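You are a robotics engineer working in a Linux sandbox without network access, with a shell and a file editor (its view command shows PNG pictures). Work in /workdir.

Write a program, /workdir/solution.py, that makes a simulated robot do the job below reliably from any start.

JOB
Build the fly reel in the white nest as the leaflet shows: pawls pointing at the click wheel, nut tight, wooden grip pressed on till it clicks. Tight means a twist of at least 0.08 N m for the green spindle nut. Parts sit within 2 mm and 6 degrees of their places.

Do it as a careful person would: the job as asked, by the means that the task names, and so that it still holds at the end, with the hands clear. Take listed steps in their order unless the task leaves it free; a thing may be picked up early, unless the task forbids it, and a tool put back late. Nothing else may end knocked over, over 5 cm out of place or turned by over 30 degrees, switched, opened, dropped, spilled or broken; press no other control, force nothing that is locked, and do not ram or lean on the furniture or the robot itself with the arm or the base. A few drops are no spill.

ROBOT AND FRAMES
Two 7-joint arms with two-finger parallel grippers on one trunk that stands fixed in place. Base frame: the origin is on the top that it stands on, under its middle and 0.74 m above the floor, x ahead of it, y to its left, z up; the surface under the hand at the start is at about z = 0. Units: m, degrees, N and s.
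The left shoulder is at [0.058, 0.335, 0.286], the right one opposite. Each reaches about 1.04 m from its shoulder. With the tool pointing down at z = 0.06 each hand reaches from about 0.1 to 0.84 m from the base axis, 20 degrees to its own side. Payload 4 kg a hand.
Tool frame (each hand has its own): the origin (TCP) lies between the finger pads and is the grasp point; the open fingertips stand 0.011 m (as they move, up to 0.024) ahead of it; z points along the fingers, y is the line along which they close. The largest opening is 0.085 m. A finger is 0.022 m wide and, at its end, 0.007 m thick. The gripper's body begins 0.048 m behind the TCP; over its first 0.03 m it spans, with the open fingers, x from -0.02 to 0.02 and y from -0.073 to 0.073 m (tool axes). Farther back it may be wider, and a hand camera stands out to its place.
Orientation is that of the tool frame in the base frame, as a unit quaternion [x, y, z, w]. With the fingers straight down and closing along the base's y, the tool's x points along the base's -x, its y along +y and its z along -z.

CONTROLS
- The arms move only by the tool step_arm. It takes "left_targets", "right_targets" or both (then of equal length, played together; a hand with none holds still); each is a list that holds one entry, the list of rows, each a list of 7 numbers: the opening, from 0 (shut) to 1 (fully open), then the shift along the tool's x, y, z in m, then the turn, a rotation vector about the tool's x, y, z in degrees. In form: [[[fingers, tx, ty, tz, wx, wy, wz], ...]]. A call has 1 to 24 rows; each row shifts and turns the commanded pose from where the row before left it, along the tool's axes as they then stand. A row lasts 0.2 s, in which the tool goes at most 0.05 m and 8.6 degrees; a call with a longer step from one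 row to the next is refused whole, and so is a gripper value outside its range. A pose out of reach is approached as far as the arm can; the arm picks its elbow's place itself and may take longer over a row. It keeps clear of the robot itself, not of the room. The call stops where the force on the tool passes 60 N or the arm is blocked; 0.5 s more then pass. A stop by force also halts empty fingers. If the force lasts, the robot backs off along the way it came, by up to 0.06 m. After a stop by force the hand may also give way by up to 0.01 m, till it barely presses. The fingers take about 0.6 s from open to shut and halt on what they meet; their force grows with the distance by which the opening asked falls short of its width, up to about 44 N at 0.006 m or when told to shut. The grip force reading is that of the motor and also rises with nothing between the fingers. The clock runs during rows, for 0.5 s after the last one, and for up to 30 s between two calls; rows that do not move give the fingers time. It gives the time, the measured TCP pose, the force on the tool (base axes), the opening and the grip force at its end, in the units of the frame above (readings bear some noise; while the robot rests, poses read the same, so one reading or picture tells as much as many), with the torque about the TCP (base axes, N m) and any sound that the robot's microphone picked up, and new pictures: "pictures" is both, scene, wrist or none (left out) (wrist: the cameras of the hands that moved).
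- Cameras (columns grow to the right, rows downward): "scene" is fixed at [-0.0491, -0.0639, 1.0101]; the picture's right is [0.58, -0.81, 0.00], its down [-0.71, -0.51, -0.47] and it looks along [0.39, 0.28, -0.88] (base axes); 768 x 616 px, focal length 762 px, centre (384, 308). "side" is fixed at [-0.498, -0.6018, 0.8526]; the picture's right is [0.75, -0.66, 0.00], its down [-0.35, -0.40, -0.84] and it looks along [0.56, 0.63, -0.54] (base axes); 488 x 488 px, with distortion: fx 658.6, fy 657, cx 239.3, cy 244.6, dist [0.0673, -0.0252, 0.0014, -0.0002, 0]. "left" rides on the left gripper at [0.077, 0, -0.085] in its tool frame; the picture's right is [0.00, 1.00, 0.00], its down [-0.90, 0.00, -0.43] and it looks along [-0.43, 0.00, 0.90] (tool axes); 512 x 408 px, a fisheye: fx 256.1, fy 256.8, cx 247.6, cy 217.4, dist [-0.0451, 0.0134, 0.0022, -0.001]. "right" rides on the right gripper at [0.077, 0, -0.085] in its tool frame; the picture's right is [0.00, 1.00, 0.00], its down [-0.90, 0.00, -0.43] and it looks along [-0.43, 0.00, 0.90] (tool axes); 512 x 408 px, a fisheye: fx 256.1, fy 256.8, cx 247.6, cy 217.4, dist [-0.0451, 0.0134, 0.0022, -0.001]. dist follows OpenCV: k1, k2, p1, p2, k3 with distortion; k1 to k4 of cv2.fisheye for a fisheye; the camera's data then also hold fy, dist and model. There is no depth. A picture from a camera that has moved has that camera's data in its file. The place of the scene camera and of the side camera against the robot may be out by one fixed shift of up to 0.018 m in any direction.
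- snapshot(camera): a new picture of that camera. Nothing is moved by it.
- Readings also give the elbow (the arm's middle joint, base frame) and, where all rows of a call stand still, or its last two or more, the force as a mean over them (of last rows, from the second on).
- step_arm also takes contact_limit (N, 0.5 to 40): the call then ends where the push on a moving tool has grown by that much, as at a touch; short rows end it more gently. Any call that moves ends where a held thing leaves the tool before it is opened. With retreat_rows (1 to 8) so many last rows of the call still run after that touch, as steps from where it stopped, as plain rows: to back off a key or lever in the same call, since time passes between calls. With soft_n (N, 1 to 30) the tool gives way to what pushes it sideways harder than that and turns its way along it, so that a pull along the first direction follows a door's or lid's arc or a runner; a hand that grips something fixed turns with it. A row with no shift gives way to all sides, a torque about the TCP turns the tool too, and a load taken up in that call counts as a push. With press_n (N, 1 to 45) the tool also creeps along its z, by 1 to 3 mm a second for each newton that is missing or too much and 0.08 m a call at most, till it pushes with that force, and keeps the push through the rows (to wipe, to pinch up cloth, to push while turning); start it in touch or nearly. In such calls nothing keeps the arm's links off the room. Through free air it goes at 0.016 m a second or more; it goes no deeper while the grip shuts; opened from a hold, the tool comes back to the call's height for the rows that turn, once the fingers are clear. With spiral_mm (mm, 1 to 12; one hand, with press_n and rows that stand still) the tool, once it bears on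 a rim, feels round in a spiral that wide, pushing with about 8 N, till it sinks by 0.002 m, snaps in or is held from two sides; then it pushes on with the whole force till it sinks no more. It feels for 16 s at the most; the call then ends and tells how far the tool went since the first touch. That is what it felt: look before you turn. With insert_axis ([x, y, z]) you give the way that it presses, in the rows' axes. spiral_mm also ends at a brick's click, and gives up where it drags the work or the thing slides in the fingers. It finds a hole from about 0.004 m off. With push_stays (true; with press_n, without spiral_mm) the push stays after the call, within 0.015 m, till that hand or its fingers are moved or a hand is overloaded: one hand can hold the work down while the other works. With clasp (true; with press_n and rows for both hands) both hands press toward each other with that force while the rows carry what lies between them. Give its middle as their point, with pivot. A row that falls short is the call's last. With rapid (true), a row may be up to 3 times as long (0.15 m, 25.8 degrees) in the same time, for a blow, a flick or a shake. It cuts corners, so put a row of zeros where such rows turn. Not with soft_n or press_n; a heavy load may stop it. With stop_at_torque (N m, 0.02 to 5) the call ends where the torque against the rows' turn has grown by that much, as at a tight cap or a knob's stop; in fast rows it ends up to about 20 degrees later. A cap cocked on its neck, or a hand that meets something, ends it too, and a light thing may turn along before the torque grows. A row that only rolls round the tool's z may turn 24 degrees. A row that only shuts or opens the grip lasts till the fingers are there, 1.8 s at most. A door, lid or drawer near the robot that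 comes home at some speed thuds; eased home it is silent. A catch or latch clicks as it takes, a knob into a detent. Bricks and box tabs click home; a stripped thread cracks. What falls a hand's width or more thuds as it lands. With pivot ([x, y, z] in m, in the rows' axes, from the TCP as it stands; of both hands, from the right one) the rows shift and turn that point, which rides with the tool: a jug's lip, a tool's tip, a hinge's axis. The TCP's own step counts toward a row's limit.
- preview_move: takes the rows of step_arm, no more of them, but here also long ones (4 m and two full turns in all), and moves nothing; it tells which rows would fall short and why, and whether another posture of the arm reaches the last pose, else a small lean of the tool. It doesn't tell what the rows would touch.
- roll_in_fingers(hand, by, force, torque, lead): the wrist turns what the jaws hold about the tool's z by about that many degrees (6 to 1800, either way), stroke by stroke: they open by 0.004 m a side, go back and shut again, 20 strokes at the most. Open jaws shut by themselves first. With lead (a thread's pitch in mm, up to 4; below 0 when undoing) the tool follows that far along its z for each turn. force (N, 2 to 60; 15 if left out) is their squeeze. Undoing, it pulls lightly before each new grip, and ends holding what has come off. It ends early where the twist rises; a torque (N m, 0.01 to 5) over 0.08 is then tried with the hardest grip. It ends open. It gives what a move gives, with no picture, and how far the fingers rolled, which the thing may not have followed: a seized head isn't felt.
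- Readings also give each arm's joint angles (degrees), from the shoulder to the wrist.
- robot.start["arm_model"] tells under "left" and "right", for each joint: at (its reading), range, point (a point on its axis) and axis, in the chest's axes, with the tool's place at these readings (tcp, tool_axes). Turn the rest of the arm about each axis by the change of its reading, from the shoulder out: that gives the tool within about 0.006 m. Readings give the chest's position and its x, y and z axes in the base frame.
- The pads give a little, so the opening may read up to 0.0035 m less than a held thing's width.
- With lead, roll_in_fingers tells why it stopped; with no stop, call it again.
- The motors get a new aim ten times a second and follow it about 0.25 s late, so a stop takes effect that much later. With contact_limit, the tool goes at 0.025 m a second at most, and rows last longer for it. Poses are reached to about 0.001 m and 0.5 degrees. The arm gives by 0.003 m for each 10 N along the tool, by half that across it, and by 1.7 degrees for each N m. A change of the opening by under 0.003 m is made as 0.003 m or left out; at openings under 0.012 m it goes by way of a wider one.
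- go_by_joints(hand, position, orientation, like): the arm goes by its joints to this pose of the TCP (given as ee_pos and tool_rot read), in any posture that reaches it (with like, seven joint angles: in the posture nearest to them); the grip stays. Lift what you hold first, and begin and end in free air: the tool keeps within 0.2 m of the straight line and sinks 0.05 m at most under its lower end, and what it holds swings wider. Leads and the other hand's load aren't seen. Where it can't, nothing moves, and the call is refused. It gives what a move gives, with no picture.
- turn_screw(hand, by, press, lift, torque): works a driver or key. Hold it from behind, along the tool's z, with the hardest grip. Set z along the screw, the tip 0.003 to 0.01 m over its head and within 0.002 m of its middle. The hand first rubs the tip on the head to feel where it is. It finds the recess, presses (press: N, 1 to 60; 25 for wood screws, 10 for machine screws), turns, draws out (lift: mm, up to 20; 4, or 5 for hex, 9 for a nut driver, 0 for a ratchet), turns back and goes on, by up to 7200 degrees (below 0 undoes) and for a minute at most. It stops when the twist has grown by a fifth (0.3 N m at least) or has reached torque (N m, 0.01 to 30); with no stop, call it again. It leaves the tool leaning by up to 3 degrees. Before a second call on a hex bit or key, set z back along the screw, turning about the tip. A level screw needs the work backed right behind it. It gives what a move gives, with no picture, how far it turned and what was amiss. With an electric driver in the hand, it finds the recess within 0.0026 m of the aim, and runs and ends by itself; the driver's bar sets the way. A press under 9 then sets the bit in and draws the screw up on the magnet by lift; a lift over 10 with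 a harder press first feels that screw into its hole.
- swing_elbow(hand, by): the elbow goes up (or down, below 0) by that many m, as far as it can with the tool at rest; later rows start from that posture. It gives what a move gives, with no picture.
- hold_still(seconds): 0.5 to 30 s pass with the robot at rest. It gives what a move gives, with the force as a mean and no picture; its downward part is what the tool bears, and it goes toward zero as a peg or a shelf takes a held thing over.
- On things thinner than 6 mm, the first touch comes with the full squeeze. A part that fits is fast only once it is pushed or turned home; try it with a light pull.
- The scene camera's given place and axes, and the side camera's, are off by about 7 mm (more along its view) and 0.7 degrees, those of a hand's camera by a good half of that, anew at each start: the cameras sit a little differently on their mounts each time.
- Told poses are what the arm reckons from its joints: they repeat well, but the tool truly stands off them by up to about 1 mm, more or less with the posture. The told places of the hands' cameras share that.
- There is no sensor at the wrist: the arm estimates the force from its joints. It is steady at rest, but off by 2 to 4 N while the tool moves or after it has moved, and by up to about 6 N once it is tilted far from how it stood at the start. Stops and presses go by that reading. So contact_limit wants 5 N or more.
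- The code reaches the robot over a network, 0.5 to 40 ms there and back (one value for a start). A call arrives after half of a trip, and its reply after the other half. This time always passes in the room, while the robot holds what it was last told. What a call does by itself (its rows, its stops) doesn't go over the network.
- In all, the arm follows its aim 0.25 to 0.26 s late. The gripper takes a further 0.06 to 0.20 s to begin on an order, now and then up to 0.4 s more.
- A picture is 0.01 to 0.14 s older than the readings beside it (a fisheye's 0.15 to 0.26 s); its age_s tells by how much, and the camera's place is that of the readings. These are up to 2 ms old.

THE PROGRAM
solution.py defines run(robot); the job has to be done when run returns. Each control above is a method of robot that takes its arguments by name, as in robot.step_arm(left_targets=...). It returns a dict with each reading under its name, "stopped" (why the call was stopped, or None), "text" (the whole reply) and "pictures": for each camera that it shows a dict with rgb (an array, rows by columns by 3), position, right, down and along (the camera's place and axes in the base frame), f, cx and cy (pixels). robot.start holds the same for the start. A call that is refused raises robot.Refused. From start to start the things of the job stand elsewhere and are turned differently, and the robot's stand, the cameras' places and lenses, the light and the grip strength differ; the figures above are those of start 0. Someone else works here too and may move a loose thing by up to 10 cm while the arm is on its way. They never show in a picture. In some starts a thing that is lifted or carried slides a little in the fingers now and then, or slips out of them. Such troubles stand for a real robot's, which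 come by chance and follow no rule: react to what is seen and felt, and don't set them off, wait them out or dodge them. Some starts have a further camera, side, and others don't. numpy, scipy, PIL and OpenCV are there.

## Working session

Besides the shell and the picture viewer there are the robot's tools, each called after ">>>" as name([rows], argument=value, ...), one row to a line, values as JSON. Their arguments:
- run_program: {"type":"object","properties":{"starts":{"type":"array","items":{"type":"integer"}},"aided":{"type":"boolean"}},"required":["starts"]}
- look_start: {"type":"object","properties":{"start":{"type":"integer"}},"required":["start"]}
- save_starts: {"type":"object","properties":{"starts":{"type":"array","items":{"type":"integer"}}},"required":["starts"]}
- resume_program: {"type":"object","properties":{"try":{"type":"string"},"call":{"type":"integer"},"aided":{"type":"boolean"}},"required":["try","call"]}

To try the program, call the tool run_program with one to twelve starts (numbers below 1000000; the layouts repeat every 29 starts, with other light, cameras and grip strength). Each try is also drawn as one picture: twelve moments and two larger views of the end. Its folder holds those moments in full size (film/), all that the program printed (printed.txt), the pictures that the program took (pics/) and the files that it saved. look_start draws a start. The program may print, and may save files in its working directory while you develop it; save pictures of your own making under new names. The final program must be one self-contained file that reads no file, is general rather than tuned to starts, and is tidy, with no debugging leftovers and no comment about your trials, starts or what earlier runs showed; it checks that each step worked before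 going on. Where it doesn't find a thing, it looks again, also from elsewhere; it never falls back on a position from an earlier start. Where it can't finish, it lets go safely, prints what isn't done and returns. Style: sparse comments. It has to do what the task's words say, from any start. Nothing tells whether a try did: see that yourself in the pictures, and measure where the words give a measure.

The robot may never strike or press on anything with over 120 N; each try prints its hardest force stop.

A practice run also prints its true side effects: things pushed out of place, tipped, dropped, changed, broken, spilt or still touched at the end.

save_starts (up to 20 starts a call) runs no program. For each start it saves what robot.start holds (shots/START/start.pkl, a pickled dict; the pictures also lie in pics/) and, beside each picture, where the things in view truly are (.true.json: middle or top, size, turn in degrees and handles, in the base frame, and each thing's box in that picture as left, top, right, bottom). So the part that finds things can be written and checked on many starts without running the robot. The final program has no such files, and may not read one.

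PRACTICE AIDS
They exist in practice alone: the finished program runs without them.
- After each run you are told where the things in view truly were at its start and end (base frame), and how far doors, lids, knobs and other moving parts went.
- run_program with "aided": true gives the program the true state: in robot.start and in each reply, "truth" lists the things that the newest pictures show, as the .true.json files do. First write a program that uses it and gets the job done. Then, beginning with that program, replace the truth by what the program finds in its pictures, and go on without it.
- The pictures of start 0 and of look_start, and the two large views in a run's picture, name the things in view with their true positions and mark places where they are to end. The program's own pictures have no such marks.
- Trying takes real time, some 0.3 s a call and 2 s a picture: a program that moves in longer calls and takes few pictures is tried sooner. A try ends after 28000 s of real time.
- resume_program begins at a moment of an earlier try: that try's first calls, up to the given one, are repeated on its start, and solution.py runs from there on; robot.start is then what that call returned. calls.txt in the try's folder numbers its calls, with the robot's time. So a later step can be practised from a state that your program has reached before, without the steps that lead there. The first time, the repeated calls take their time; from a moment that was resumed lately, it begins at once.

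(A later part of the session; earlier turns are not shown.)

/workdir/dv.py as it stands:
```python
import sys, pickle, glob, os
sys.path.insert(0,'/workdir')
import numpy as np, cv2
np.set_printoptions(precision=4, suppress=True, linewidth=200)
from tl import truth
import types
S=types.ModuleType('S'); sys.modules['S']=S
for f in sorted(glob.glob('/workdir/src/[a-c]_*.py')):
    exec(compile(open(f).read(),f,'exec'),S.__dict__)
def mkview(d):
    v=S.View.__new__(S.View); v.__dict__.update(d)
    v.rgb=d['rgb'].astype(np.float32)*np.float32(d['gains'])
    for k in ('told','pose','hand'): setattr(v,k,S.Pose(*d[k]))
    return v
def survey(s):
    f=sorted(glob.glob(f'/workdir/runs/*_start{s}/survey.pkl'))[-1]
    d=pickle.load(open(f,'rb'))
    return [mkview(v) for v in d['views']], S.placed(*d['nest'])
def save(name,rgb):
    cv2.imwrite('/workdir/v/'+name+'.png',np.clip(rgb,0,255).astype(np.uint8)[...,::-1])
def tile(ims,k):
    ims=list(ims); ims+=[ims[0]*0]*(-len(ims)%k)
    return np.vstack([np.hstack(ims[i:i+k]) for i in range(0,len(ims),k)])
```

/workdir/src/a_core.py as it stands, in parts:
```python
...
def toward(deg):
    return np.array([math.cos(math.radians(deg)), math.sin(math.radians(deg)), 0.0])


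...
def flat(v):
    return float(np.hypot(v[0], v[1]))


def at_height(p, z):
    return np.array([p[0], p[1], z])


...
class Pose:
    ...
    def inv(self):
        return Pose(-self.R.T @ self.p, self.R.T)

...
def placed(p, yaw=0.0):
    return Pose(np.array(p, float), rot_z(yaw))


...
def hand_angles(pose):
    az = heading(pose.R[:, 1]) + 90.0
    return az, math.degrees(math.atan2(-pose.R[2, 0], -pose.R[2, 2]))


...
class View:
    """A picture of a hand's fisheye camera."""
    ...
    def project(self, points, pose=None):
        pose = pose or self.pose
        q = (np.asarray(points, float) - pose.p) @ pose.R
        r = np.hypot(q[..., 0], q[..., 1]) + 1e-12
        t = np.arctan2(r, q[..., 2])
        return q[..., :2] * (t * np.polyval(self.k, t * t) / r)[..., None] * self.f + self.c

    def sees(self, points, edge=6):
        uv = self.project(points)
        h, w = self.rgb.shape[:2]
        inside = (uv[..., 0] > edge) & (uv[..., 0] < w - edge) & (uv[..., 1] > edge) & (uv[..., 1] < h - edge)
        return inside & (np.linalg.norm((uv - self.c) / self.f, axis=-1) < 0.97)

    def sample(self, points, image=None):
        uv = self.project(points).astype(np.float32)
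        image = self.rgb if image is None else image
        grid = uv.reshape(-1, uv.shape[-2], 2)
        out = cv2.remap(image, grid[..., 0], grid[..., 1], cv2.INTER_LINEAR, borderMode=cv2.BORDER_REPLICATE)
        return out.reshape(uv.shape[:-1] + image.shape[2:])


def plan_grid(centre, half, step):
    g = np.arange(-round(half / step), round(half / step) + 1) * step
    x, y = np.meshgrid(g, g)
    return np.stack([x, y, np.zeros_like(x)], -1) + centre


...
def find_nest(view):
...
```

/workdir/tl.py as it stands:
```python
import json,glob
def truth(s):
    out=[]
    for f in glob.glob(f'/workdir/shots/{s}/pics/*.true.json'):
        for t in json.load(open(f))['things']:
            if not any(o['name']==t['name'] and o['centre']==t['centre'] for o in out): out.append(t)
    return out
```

View /workdir/v/a.png

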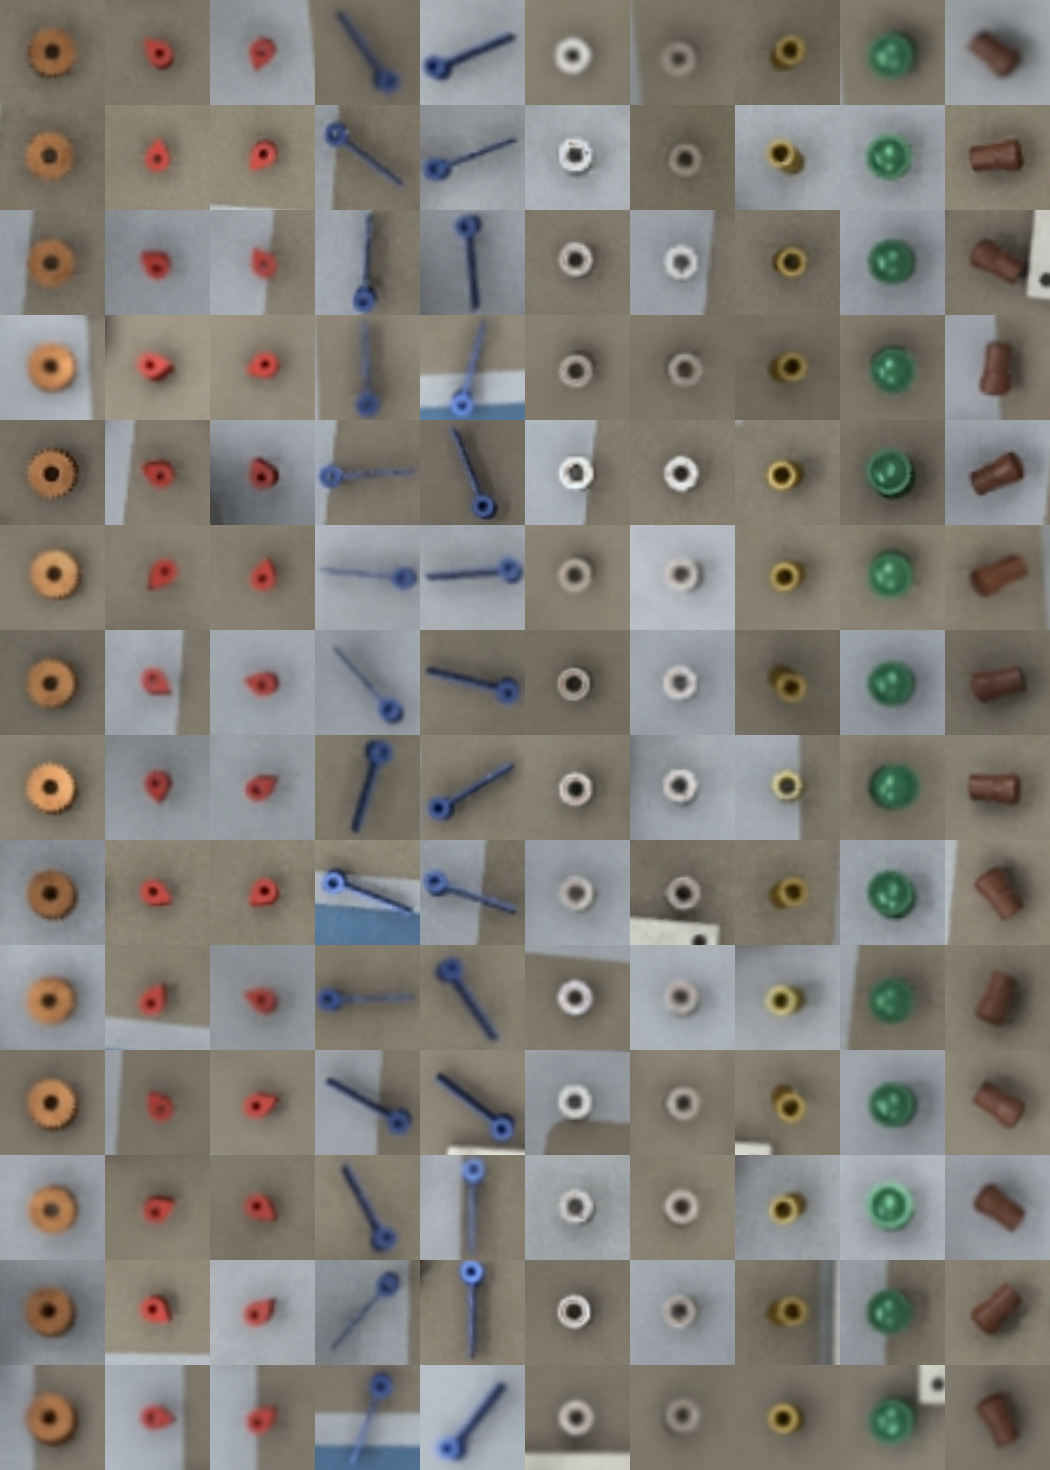

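```bash
cd /workdir && cat > t.py <<'EOF'
from dv import *
names={'bronze click wheel':(0.0075,0.007),'red pawl':(0.003,0.006),'pawl spring':(0.004,0.006),'small spool bearing':(0.006,0.008),'brass bearing spacer':(0.0055,0.012),'green spindle nut':(0.006,0.012),'wooden grip':(0.003,0.01),'fly reel frame':(0.035,0.005),'fly reel spool':(0.045,0.027),'knurled rotor nut':(0.007,0.013),'rusty bearing':(0.007,0.011)}
im=np.full((900,1100,3),255,np.uint8); cols=[(200,120,60),(255,0,0),(0,0,255),(120,120,120),(200,200,0),(0,160,0),(90,40,20),(0,255,160),(0,0,0),(255,0,255),(0,200,255)]
P=lambda a,b:(int(550+a*350),int(450-b*350))
for k in np.arange(-1.4,1.5,0.2):
    cv2.line(im,P(k,-1.3),P(k,1.3),(225,225,225) if abs(k)>0.01 else (0,0,0)); cv2.line(im,P(-1.5,k),P(1.5,k),(225,225,225) if abs(k)>0.01 else (0,0,0))
ring=np.array([S.toward(a) for a in range(0,360,15)])
for s in [29,30,31,32,4,34,35,36,37,38,39,40,41,25]:
    views,nest=survey(s); T=truth(s%29)
    for (n,(r,z)),col in zip(names.items(),cols):
        for t in T:
            if t['name']==n:
                c=S.at_height(t['centre'],z)
                if n=='pawl spring': c=c-0.0185*S.toward(t['yaw']+90)
                for v in views:
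                    uv=v.project(c)
                    if uv[1]>255 or not v.sees(c,15) or np.linalg.norm(v.pose.p-c)>0.42: continue
                    L=np.log(np.median(v.sample(c+r*ring),axis=0)+8)
                    cv2.circle(im,P(L[0]-L[1],L[1]-L[2]),3,col,-1)
    for v in views:
        g=nest@S.plan_grid(np.array([-0.05,0,0]),0.4,0.03).reshape(-1,3); g=g[v.sees(g)&(v.project(g)[:,1]<255)&((nest.inv()@g)[:,0]<0.15)&((nest.inv()@g)[:,1]<0.3)]
        for L in np.log(v.sample(g)+8): cv2.circle(im,P(L[0]-L[1],L[1]-L[2]),0,(255,150,200),-1)
save('a',im)
EOF
python3 t.py
```

```text
(no output)
```

View /workdir/v/a.png

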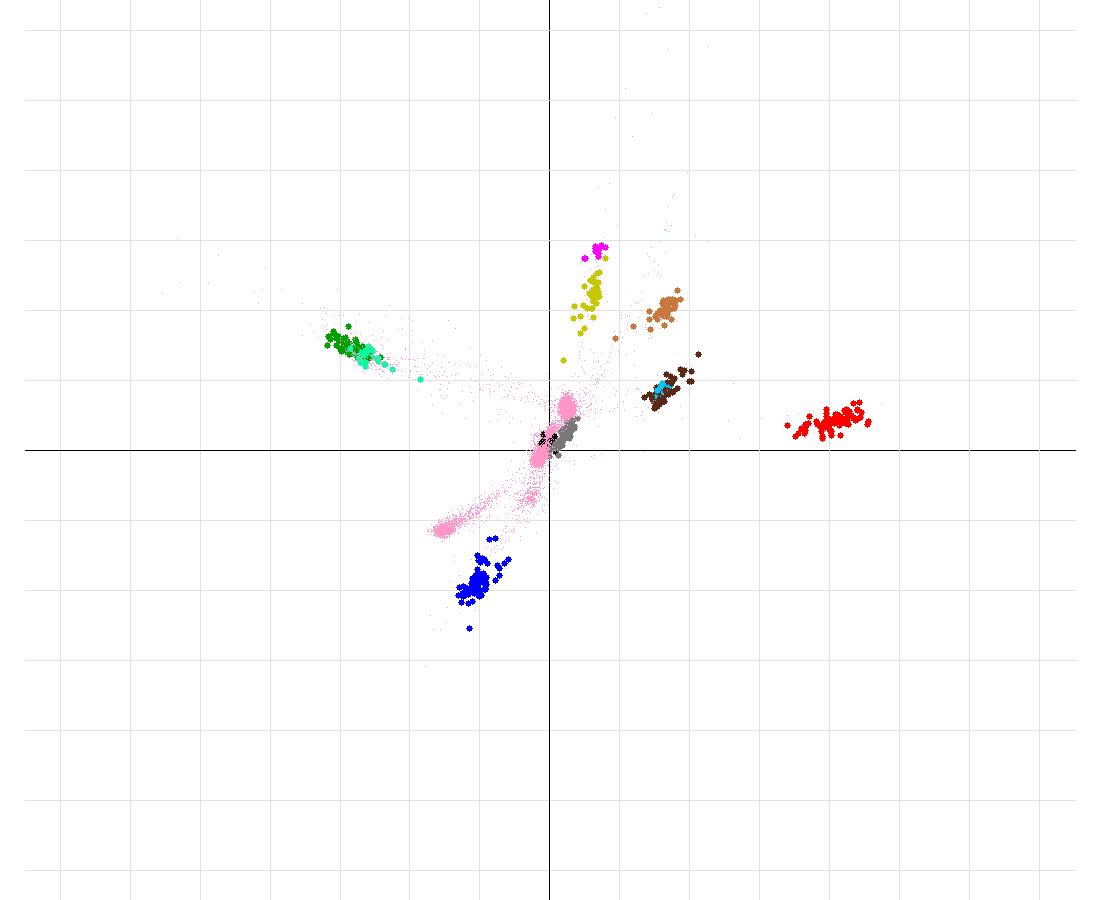

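```bash
cd /workdir && cat > t.py <<'EOF'
from dv import *
log=pickle.load(open('runs/005_start13/log.pkl','rb'))
print(type(log),len(log))
for e in log[:60]:
    print({k:(v if not isinstance(v,(dict,np.ndarray)) else '..') for k,v in e.items()} if isinstance(e,dict) else [x if not isinstance(x,dict) else list(x)[:3] for x in e])
EOF
python3 t.py | cut -c1-200 | head -50; cat devlib.py
```

```text
<class 'list'> 60
{'tag': 'fine', 'side': 'right', 'pic': '..', 'cp': '..', 'cR': '..', 'read': '..'}
{'tag': 'fine', 'side': 'right', 'pic': '..', 'cp': '..', 'cR': '..', 'read': '..'}
{'tag': 'fine', 'side': 'right', 'pic': '..', 'cp': '..', 'cR': '..', 'read': '..'}
{'tag': 'fine', 'side': 'right', 'pic': '..', 'cp': '..', 'cR': '..', 'read': '..'}
{'tag': 'fine', 'side': 'right', 'pic': '..', 'cp': '..', 'cR': '..', 'read': '..'}
{'tag': 'fine', 'side': 'right', 'pic': '..', 'cp': '..', 'cR': '..', 'read': '..'}
{'tag': 'fine', 'side': 'right', 'pic': '..', 'cp': '..', 'cR': '..', 'read': '..'}
{'tag': 'fine', 'side': 'right', 'pic': '..', 'cp': '..', 'cR': '..', 'read': '..'}
{'tag': 'fine', 'side': 'right', 'pic': '..', 'cp': '..', 'cR': '..', 'read': '..'}
{'tag': 'fine', 'side': 'right', 'pic': '..', 'cp': '..', 'cR': '..', 'read': '..'}
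{'tag': 'fine', 'side': 'right', 'pic': '..', 'cp': '..', 'cR': '..', 'read': '..'}
{'tag': 'fine', 'side': 'right', 'pic': '..', 'cp': '..', 'cR': '..', 'read': '..'}
{'tag': 'fine', 'side': 'right', 'pic': '..', 'cp': '..', 'cR': '..', 'read': '..'}
{'tag': 'fine', 'side': 'right', 'pic': '..', 'cp': '..', 'cR': '..', 'read': '..'}
{'tag': 'fine', 'side': 'right', 'pic': '..', 'cp': '..', 'cR': '..', 'read': '..'}
{'tag': 'fine', 'side': 'right', 'pic': '..', 'cp': '..', 'cR': '..', 'read': '..'}
{'tag': 'fine', 'side': 'right', 'pic': '..', 'cp': '..', 'cR': '..', 'read': '..'}
{'tag': 'fine', 'side': 'right', 'pic': '..', 'cp': '..', 'cR': '..', 'read': '..'}
{'tag': 'fine', 'side': 'right', 'pic': '..', 'cp': '..', 'cR': '..', 'read': '..'}
{'tag': 'fine', 'side': 'right', 'pic': '..', 'cp': '..', 'cR': '..', 'read': '..'}
{'tag': 'fine', 'side': 'right', 'pic': '..', 'cp': '..', 'cR': '..', 'read': '..'}
{'tag': 'fine', 'side': 'right', 'pic': '..', 'cp': '..', 'cR': '..', 'read': '..'}
{'tag': 'fine', 'side': 'right', 'pic': '..', 'cp': '..', 'cR': '..', 'read': '..'}
{'tag': 'nest', 'side': 'right', 'pic': '..', 'cp': '..', 'cR': '..', 'read': '..'}
{'tag': 'nest', 'side': 'right', 'pic': '..', 'cp': '..', 'cR': '..', 'read': '..'}
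{'tag': 'nest', 'side': 'right', 'pic': '..', 'cp': '..', 'cR': '..', 'read': '..'}
{'tag': 'touch', 'side': 'right', 'pic': '..', 'cp': '..', 'cR': '..', 'read': '..'}
{'tag': 'touch', 'side': 'right', 'pic': '..', 'cp': '..', 'cR': '..', 'read': '..'}
{'tag': 'touch', 'side': 'right', 'pic': '..', 'cp': '..', 'cR': '..', 'read': '..'}
{'tag': 'touch', 'side': 'right', 'pic': '..', 'cp': '..', 'cR': '..', 'read': '..'}
{'tag': 'touch', 'side': 'right', 'pic': '..', 'cp': '..', 'cR': '..', 'read': '..'}
{'tag': 'touch', 'side': 'right', 'pic': '..', 'cp': '..', 'cR': '..', 'read': '..'}
{'tag': 'wheel', 'side': 'right', 'pic': '..', 'cp': '..', 'cR': '..', 'read': '..'}
{'tag': 'wheel', 'side': 'right', 'pic': '..', 'cp': '..', 'cR': '..', 'read': '..'}
{'tag': 'spring', 'side': 'right', 'pic': '..', 'cp': '..', 'cR': '..', 'read': '..'}
{'tag': 'spring', 'side': 'right', 'pic': '..', 'cp': '..', 'cR': '..', 'read': '..'}
{'tag': 'spring', 'side': 'right', 'pic': '..', 'cp': '..', 'cR': '..', 'read': '..'}
{'tag': 'spring', 'side': 'right', 'pic': '..', 'cp': '..', 'cR': '..', 'read': '..'}
{'tag': 'spring', 'side': 'right', 'pic': '..', 'cp': '..', 'cR': '..', 'read': '..'}
{'tag': 'spring', 'side': 'right', 'pic': '..', 'cp': '..', 'cR': '..', 'read': '..'}
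{'tag': 'bearing', 'side': 'right', 'pic': '..', 'cp': '..', 'cR': '..', 'read': '..'}
{'tag': 'bearing', 'side': 'right', 'pic': '..', 'cp': '..', 'cR': '..', 'read': '..'}
{'tag': 'pawl', 'side': 'right', 'pic': '..', 'cp': '..', 'cR': '..', 'read': '..'}
{'tag': 'pawl', 'side': 'right', 'pic': '..', 'cp': '..', 'cR': '..', 'read': '..'}
{'tag': 'pawl', 'side': 'right', 'pic': '..', 'cp': '..', 'cR': '..', 'read': '..'}
{'tag': 'pawl', 'side': 'right', 'pic': '..', 'cp': '..', 'cR': '..', 'read': '..'}
{'tag': 'nut', 'side': 'right', 'pic': '..', 'cp': '..', 'cR': '..', 'read': '..'}
{'tag': 'nut', 'side': 'right', 'pic': '..', 'cp': '..', 'cR': '..', 'read': '..'}
{'tag': 'grip', 'side': 'right', 'pic': '..', 'cp': '..', 'cR': '..', 'read': '..'}
import numpy as np, math, pickle
from scipy.spatial.transform import Rotation as Rot
np.set_printoptions(precision=4, suppress=True, linewidth=200)
LOG = []
def down(yaw=0.0, pitch=0.0):
    R = np.array([[-1., 0, 0], [0, 1, 0], [0, 0, -1]])
    return Rot.from_euler('z', yaw, degrees=True).as_matrix() @ Rot.from_euler('y', -pitch, degrees=True).as_matrix() @ R

class Arm:
    def __init__(s, robot, side):
        s.robot, s.side = robot, side
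        s.grip = 1.0
        s.read(robot.start); s.cp, s.cR = s.p, s.R
    def read(s, r):
        s.r = r
        s.p = np.array(r[s.side + '_ee_pos']); s.R = Rot.from_quat(r[s.side + '_tool_rot']).as_matrix()
    def rows(s, p, R, step=0.04, turn=8.0):
        rv = Rot.from_matrix(s.cR.T @ R).as_rotvec()
        n = max(1, math.ceil(max(np.linalg.norm(p - s.cp) / step, np.degrees(np.linalg.norm(rv)) / turn)))
        rows = []
        for i in range(n):
            Ri = s.cR @ Rot.from_rotvec(rv * i / n).as_matrix()
            rows.append([s.grip] + list(Ri.T @ (p - s.cp) / n) + list(np.degrees(rv) / n))
        return rows
    def move(s, p=None, R=None, step=0.04, turn=8.0, hold=0, **kw):
        R = s.cR if R is None else R
        p = s.cp if p is None else np.array(p, float)
        rows = s.rows(p, R, step, turn) + [[s.grip] + [0] * 6] * hold
        for i in range(0, len(rows), 24):
            r = s.robot.step_arm(**{s.side + '_targets': [rows[i:i + 24]]}, **kw)
        s.read(r)
        s.cp, s.cR = p, R
        print('move', s.side, np.round(p, 4), 'err', np.round((s.p - p) * 1000, 2), np.round(np.degrees(Rot.from_matrix(s.R @ R.T).as_rotvec()), 2), r['stopped'], r['time_s'], r[s.side + '_wrist_force'], r[s.side + '_grip_width'], r[s.side + '_grip_force'])
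        if r['stopped'] or np.linalg.norm(s.p - p) > 0.01: s.cp, s.cR = s.p, s.R
        return r
    def snap(s, tag=''):
        r = s.robot.snapshot(camera=s.side)
        LOG.append(dict(tag=tag, side=s.side, pic=r['pictures'][s.side], cp=s.cp, cR=s.cR, read={k: v for k, v in s.r.items() if k != 'pictures'}))
        return r
def save():
    pickle.dump(LOG, open('log.pkl', 'wb'))
```

```bash
cd /workdir && cat >> dv.py <<'EOF'
FIX13={'left':np.r_[np.array([0.445,-0.842,1.51])/1000,np.radians([-0.109,-0.068,-0.227])],'right':np.r_[np.array([-1.479,-1.243,7.713])/1000,np.radians([0.184,0.579,-0.343])]}
def oldviews(run,tag):
    log=pickle.load(open(f'/workdir/runs/{run}/log.pkl','rb'))
    out=[]
    for side in ('left','right'):
        n=[e for e in log if e['side']==side and e['tag']=='nest']
        if not n: continue
        v=S.View(n[0]['pic'],FIX13[side],np.ones(3)); nest=S.find_nest(v)
        g=np.array([200,200,190.])/np.median(v.sample(nest@S.plan_grid(S.UP*0.005,0.04,0.004)),axis=(0,1))
        for e in log:
            if e['tag']==tag and e['side']==side:
                v=S.View(e['pic'],FIX13[side],g); v.hand=S.Pose(e['cp'],e['cR']); out.append(v)
    return out
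EOF
cat > t.py <<'EOF'
from dv import *
log=pickle.load(open('runs/005_start13/log.pkl','rb'))
tags=[]
for e in log:
    if e['tag'] not in tags: tags.append(e['tag'])
print(tags)
ims=[]
for tag in tags[3:]:
    for v in oldviews('005_start13',tag):
        c=S.at_height(v.hand.p,0.005)
        T=min(truth(13),key=lambda t:S.flat(np.array(t['centre'])-c)+(tag not in t['name']))
        uv=v.project(np.array(T['centre']))
        print(tag,v.hand.p,S.hand_angles(v.hand),T['centre'],T['yaw'])
        ims.append(cv2.resize(cv2.getRectSubPix(v.rgb,(80,80),tuple(map(float,uv))),(240,240),interpolation=cv2.INTER_CUBIC))
save('a',tile(ims,6))
EOF
python3 t.py
```

```text
['fine', 'nest', 'touch', 'wheel', 'spring', 'bearing', 'pawl', 'nut', 'grip', 'spacer', 'spool']
wheel [ 0.1065 -0.0266  0.05  ] (60.000000000000014, 15.000000000000002) [0.149, 0.047, 0.004] 8.0
wheel [0.149 0.047 0.05 ] (60.000000000000014, 25.0) [0.149, 0.047, 0.004] 8.0
spring [ 0.1625 -0.0766  0.05  ] (60.000000000000014, 15.000000000000002) [0.205, -0.003, 0.004] 167.0
spring [ 0.205 -0.003  0.05 ] (60.000000000000014, 25.0) [0.205, -0.003, 0.004] 167.0
spring [ 0.12  -0.003  0.05 ] (0.0, 15.000000000000002) [0.205, -0.003, 0.004] 167.0
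spring [ 0.205 -0.003  0.05 ] (0.0, 25.0) [0.205, -0.003, 0.004] 167.0
spring [ 0.2475 -0.0766  0.05  ] (120.00000000000001, 15.000000000000002) [0.251, -0.156, 0.004] 53.0
spring [ 0.205 -0.003  0.05 ] (120.00000000000001, 25.0) [0.205, -0.003, 0.004] 167.0
bearing [0.126 0.057 0.05 ] (90.00000000000001, 15.000000000000002) [0.126, 0.142, 0.004] -66.0
bearing [0.1254 0.1294 0.0501] (89.80813108486817, 23.669011328576477) [0.126, 0.142, 0.004] -66.0
pawl [ 0.2645 -0.1766  0.05  ] (120.00000000000001, 15.000000000000002) [0.251, -0.156, 0.004] 53.0
pawl [ 0.222 -0.103  0.05 ] (120.00000000000001, 25.0) [0.222, -0.103, 0.004] -153.0
pawl [ 0.1674 -0.1681  0.05  ] (50.0, 15.000000000000002) [0.251, -0.156, 0.004] 53.0
pawl [ 0.222 -0.103  0.05 ] (50.0, 25.0) [0.222, -0.103, 0.004] -153.0
nut [0.309 0.231 0.05 ] (180.0, 15.000000000000002) [0.224, 0.231, 0.007] 139.0
nut [0.224 0.231 0.05 ] (180.0, 25.0) [0.224, 0.231, 0.007] 139.0
grip [0.2472 0.2512 0.05  ] (203.0, 15.000000000000002) [0.169, 0.218, 0.007] -67.0
grip [0.169 0.218 0.05 ] (203.0, 25.0) [0.169, 0.218, 0.007] -67.0
grip [0.2604 0.1945 0.0728] (163.89050163201557, 29.12179947814649) [0.169, 0.218, 0.007] -67.0
grip [0.2353 0.2006 0.0669] (150.21843719245564, 27.994936919330325) [0.169, 0.218, 0.007] -67.0
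spacer [0.1975 0.2036 0.1002] (126.99721624656246, 22.709575555679773) [0.041, 0.216, 0.007] 31.0
spacer [0.1975 0.2036 0.1002] (126.99721624656246, 22.709575555679773) [0.041, 0.216, 0.007] 31.0
spool [ 0.3725 -0.1206  0.075 ] (120.00000000000001, 15.000000000000002) [0.33, -0.047, 0.02] 163.0
spool [ 0.33  -0.047  0.075] (120.00000000000001, 25.0) [0.33, -0.047, 0.02] 163.0
spool [ 0.2564 -0.0895  0.075 ] (29.999999999999993, 15.000000000000002) [0.33, -0.047, 0.02] 163.0
spool [ 0.33  -0.047  0.075] (29.999999999999993, 25.0) [0.33, -0.047, 0.02] 163.0
spool [0.2875 0.0266 0.075 ] (-59.99999999999997, 14.999999999999998) [0.33, -0.047, 0.02] 163.0
spool [ 0.33  -0.047  0.075] (-59.99999999999997, 25.0) [0.33, -0.047, 0.02] 163.0
```

View /workdir/v/a.png

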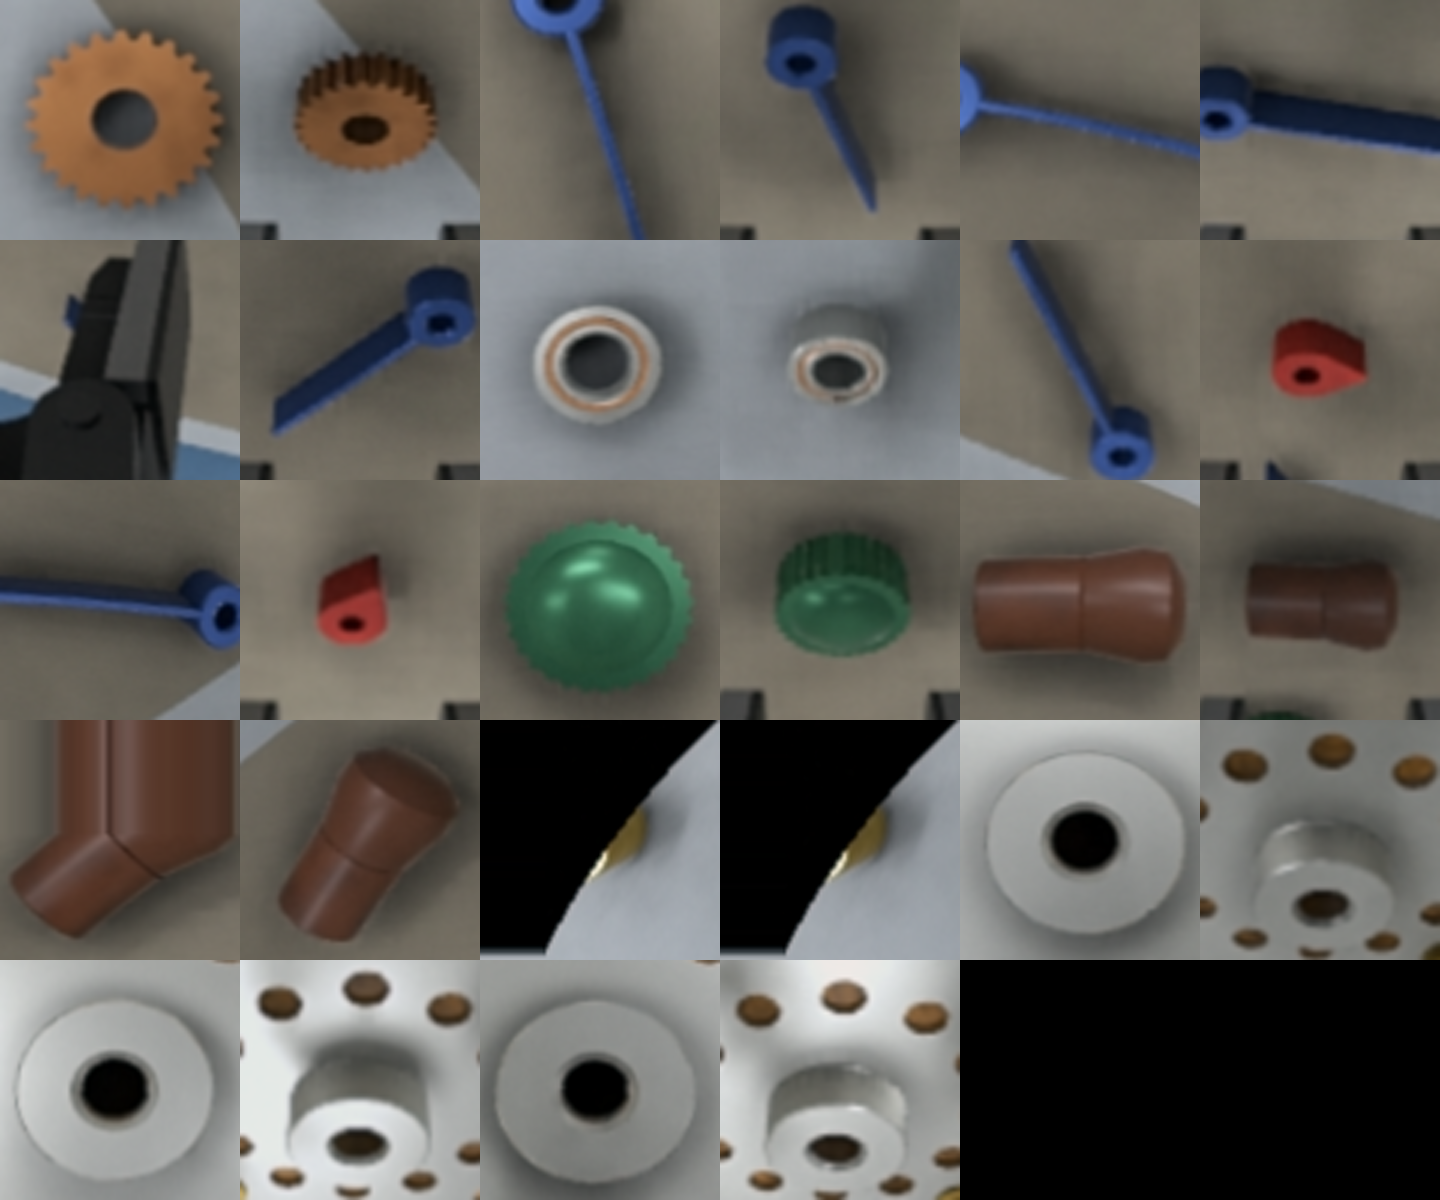

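```bash
cd /workdir && cat > t.py <<'EOF'
from dv import *
def plan(v,pose,z,half,res):
    g=pose@S.plan_grid(S.UP*z,half,res)
    im=v.sample(g)[::-1].copy(); n=im.shape[0]//2
    for k in range(-6,7):
        for j in range(-6,7): cv2.circle(im,(int(round(n+k*0.01/res)),int(round(n+j*0.01/res))),1,(255,0,255),-1)
    return im
vs=oldviews('005_start13','spool')
fs=oldviews('004_start13','frame')
print(len(fs),[t for t in truth(13) if 'frame' in t['name']])
ims=[plan(vs[0],S.placed([0.33,-0.047,0],163),0.027,0.07,0.0002),plan(vs[3],S.placed([0.33,-0.047,0],163),0.027,0.07,0.0002)]
yaw=[t for t in truth(13) if 'frame' in t['name']][0]['yaw']+90
ims+=[plan(fs[i],S.placed([0.348,0.2725,0],yaw),0.010,0.07,0.0002) for i in (6,9)]
save('a',tile(ims,2))
EOF
python3 t.py
```

```text
Traceback (most recent call last):
  File "/workdir/t.py", line 9, in <module>
    fs=oldviews('004_start13','frame')
  File "/workdir/dv.py", line 35, in oldviews
    v=S.View(e['pic'],FIX13[side],g); v.hand=S.Pose(e['cp'],e['cR']); out.append(v)
                                                    ~^^^^^^
KeyError: 'cp'
```

View /workdir/v/a.png

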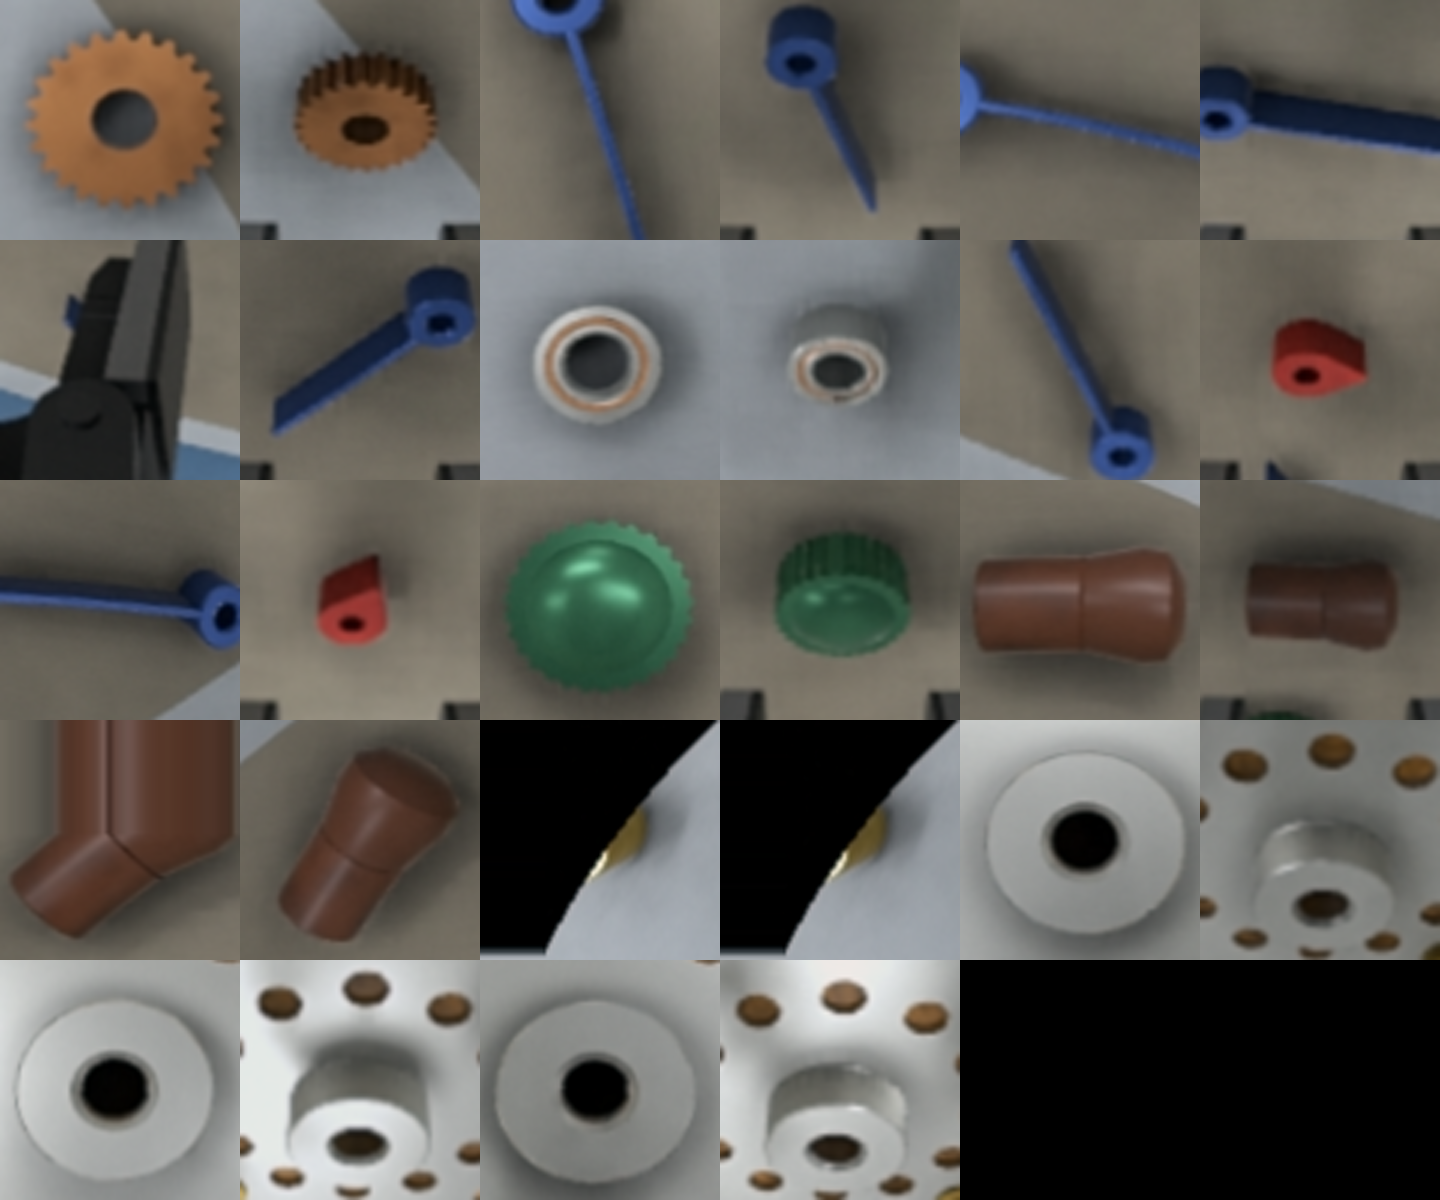

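```bash
cd /workdir && sed -i "s/v.hand=S.Pose(e\['cp'\],e\['cR'\])/v.hand=S.Pose(e.get('cp'),e.get('cR'))/" dv.py && python3 t.py && echo ok
```

```text
16 [{'name': 'fly reel frame', 'centre': [0.349, 0.294, 0.031], 'size': [0.1, 0.116, 0.061], 'yaw': -21.0, 'tilt': 0, 'foot_top_z': [0.0, 0.061], 'box': [190, 206, 241, 255]}]
ok
```

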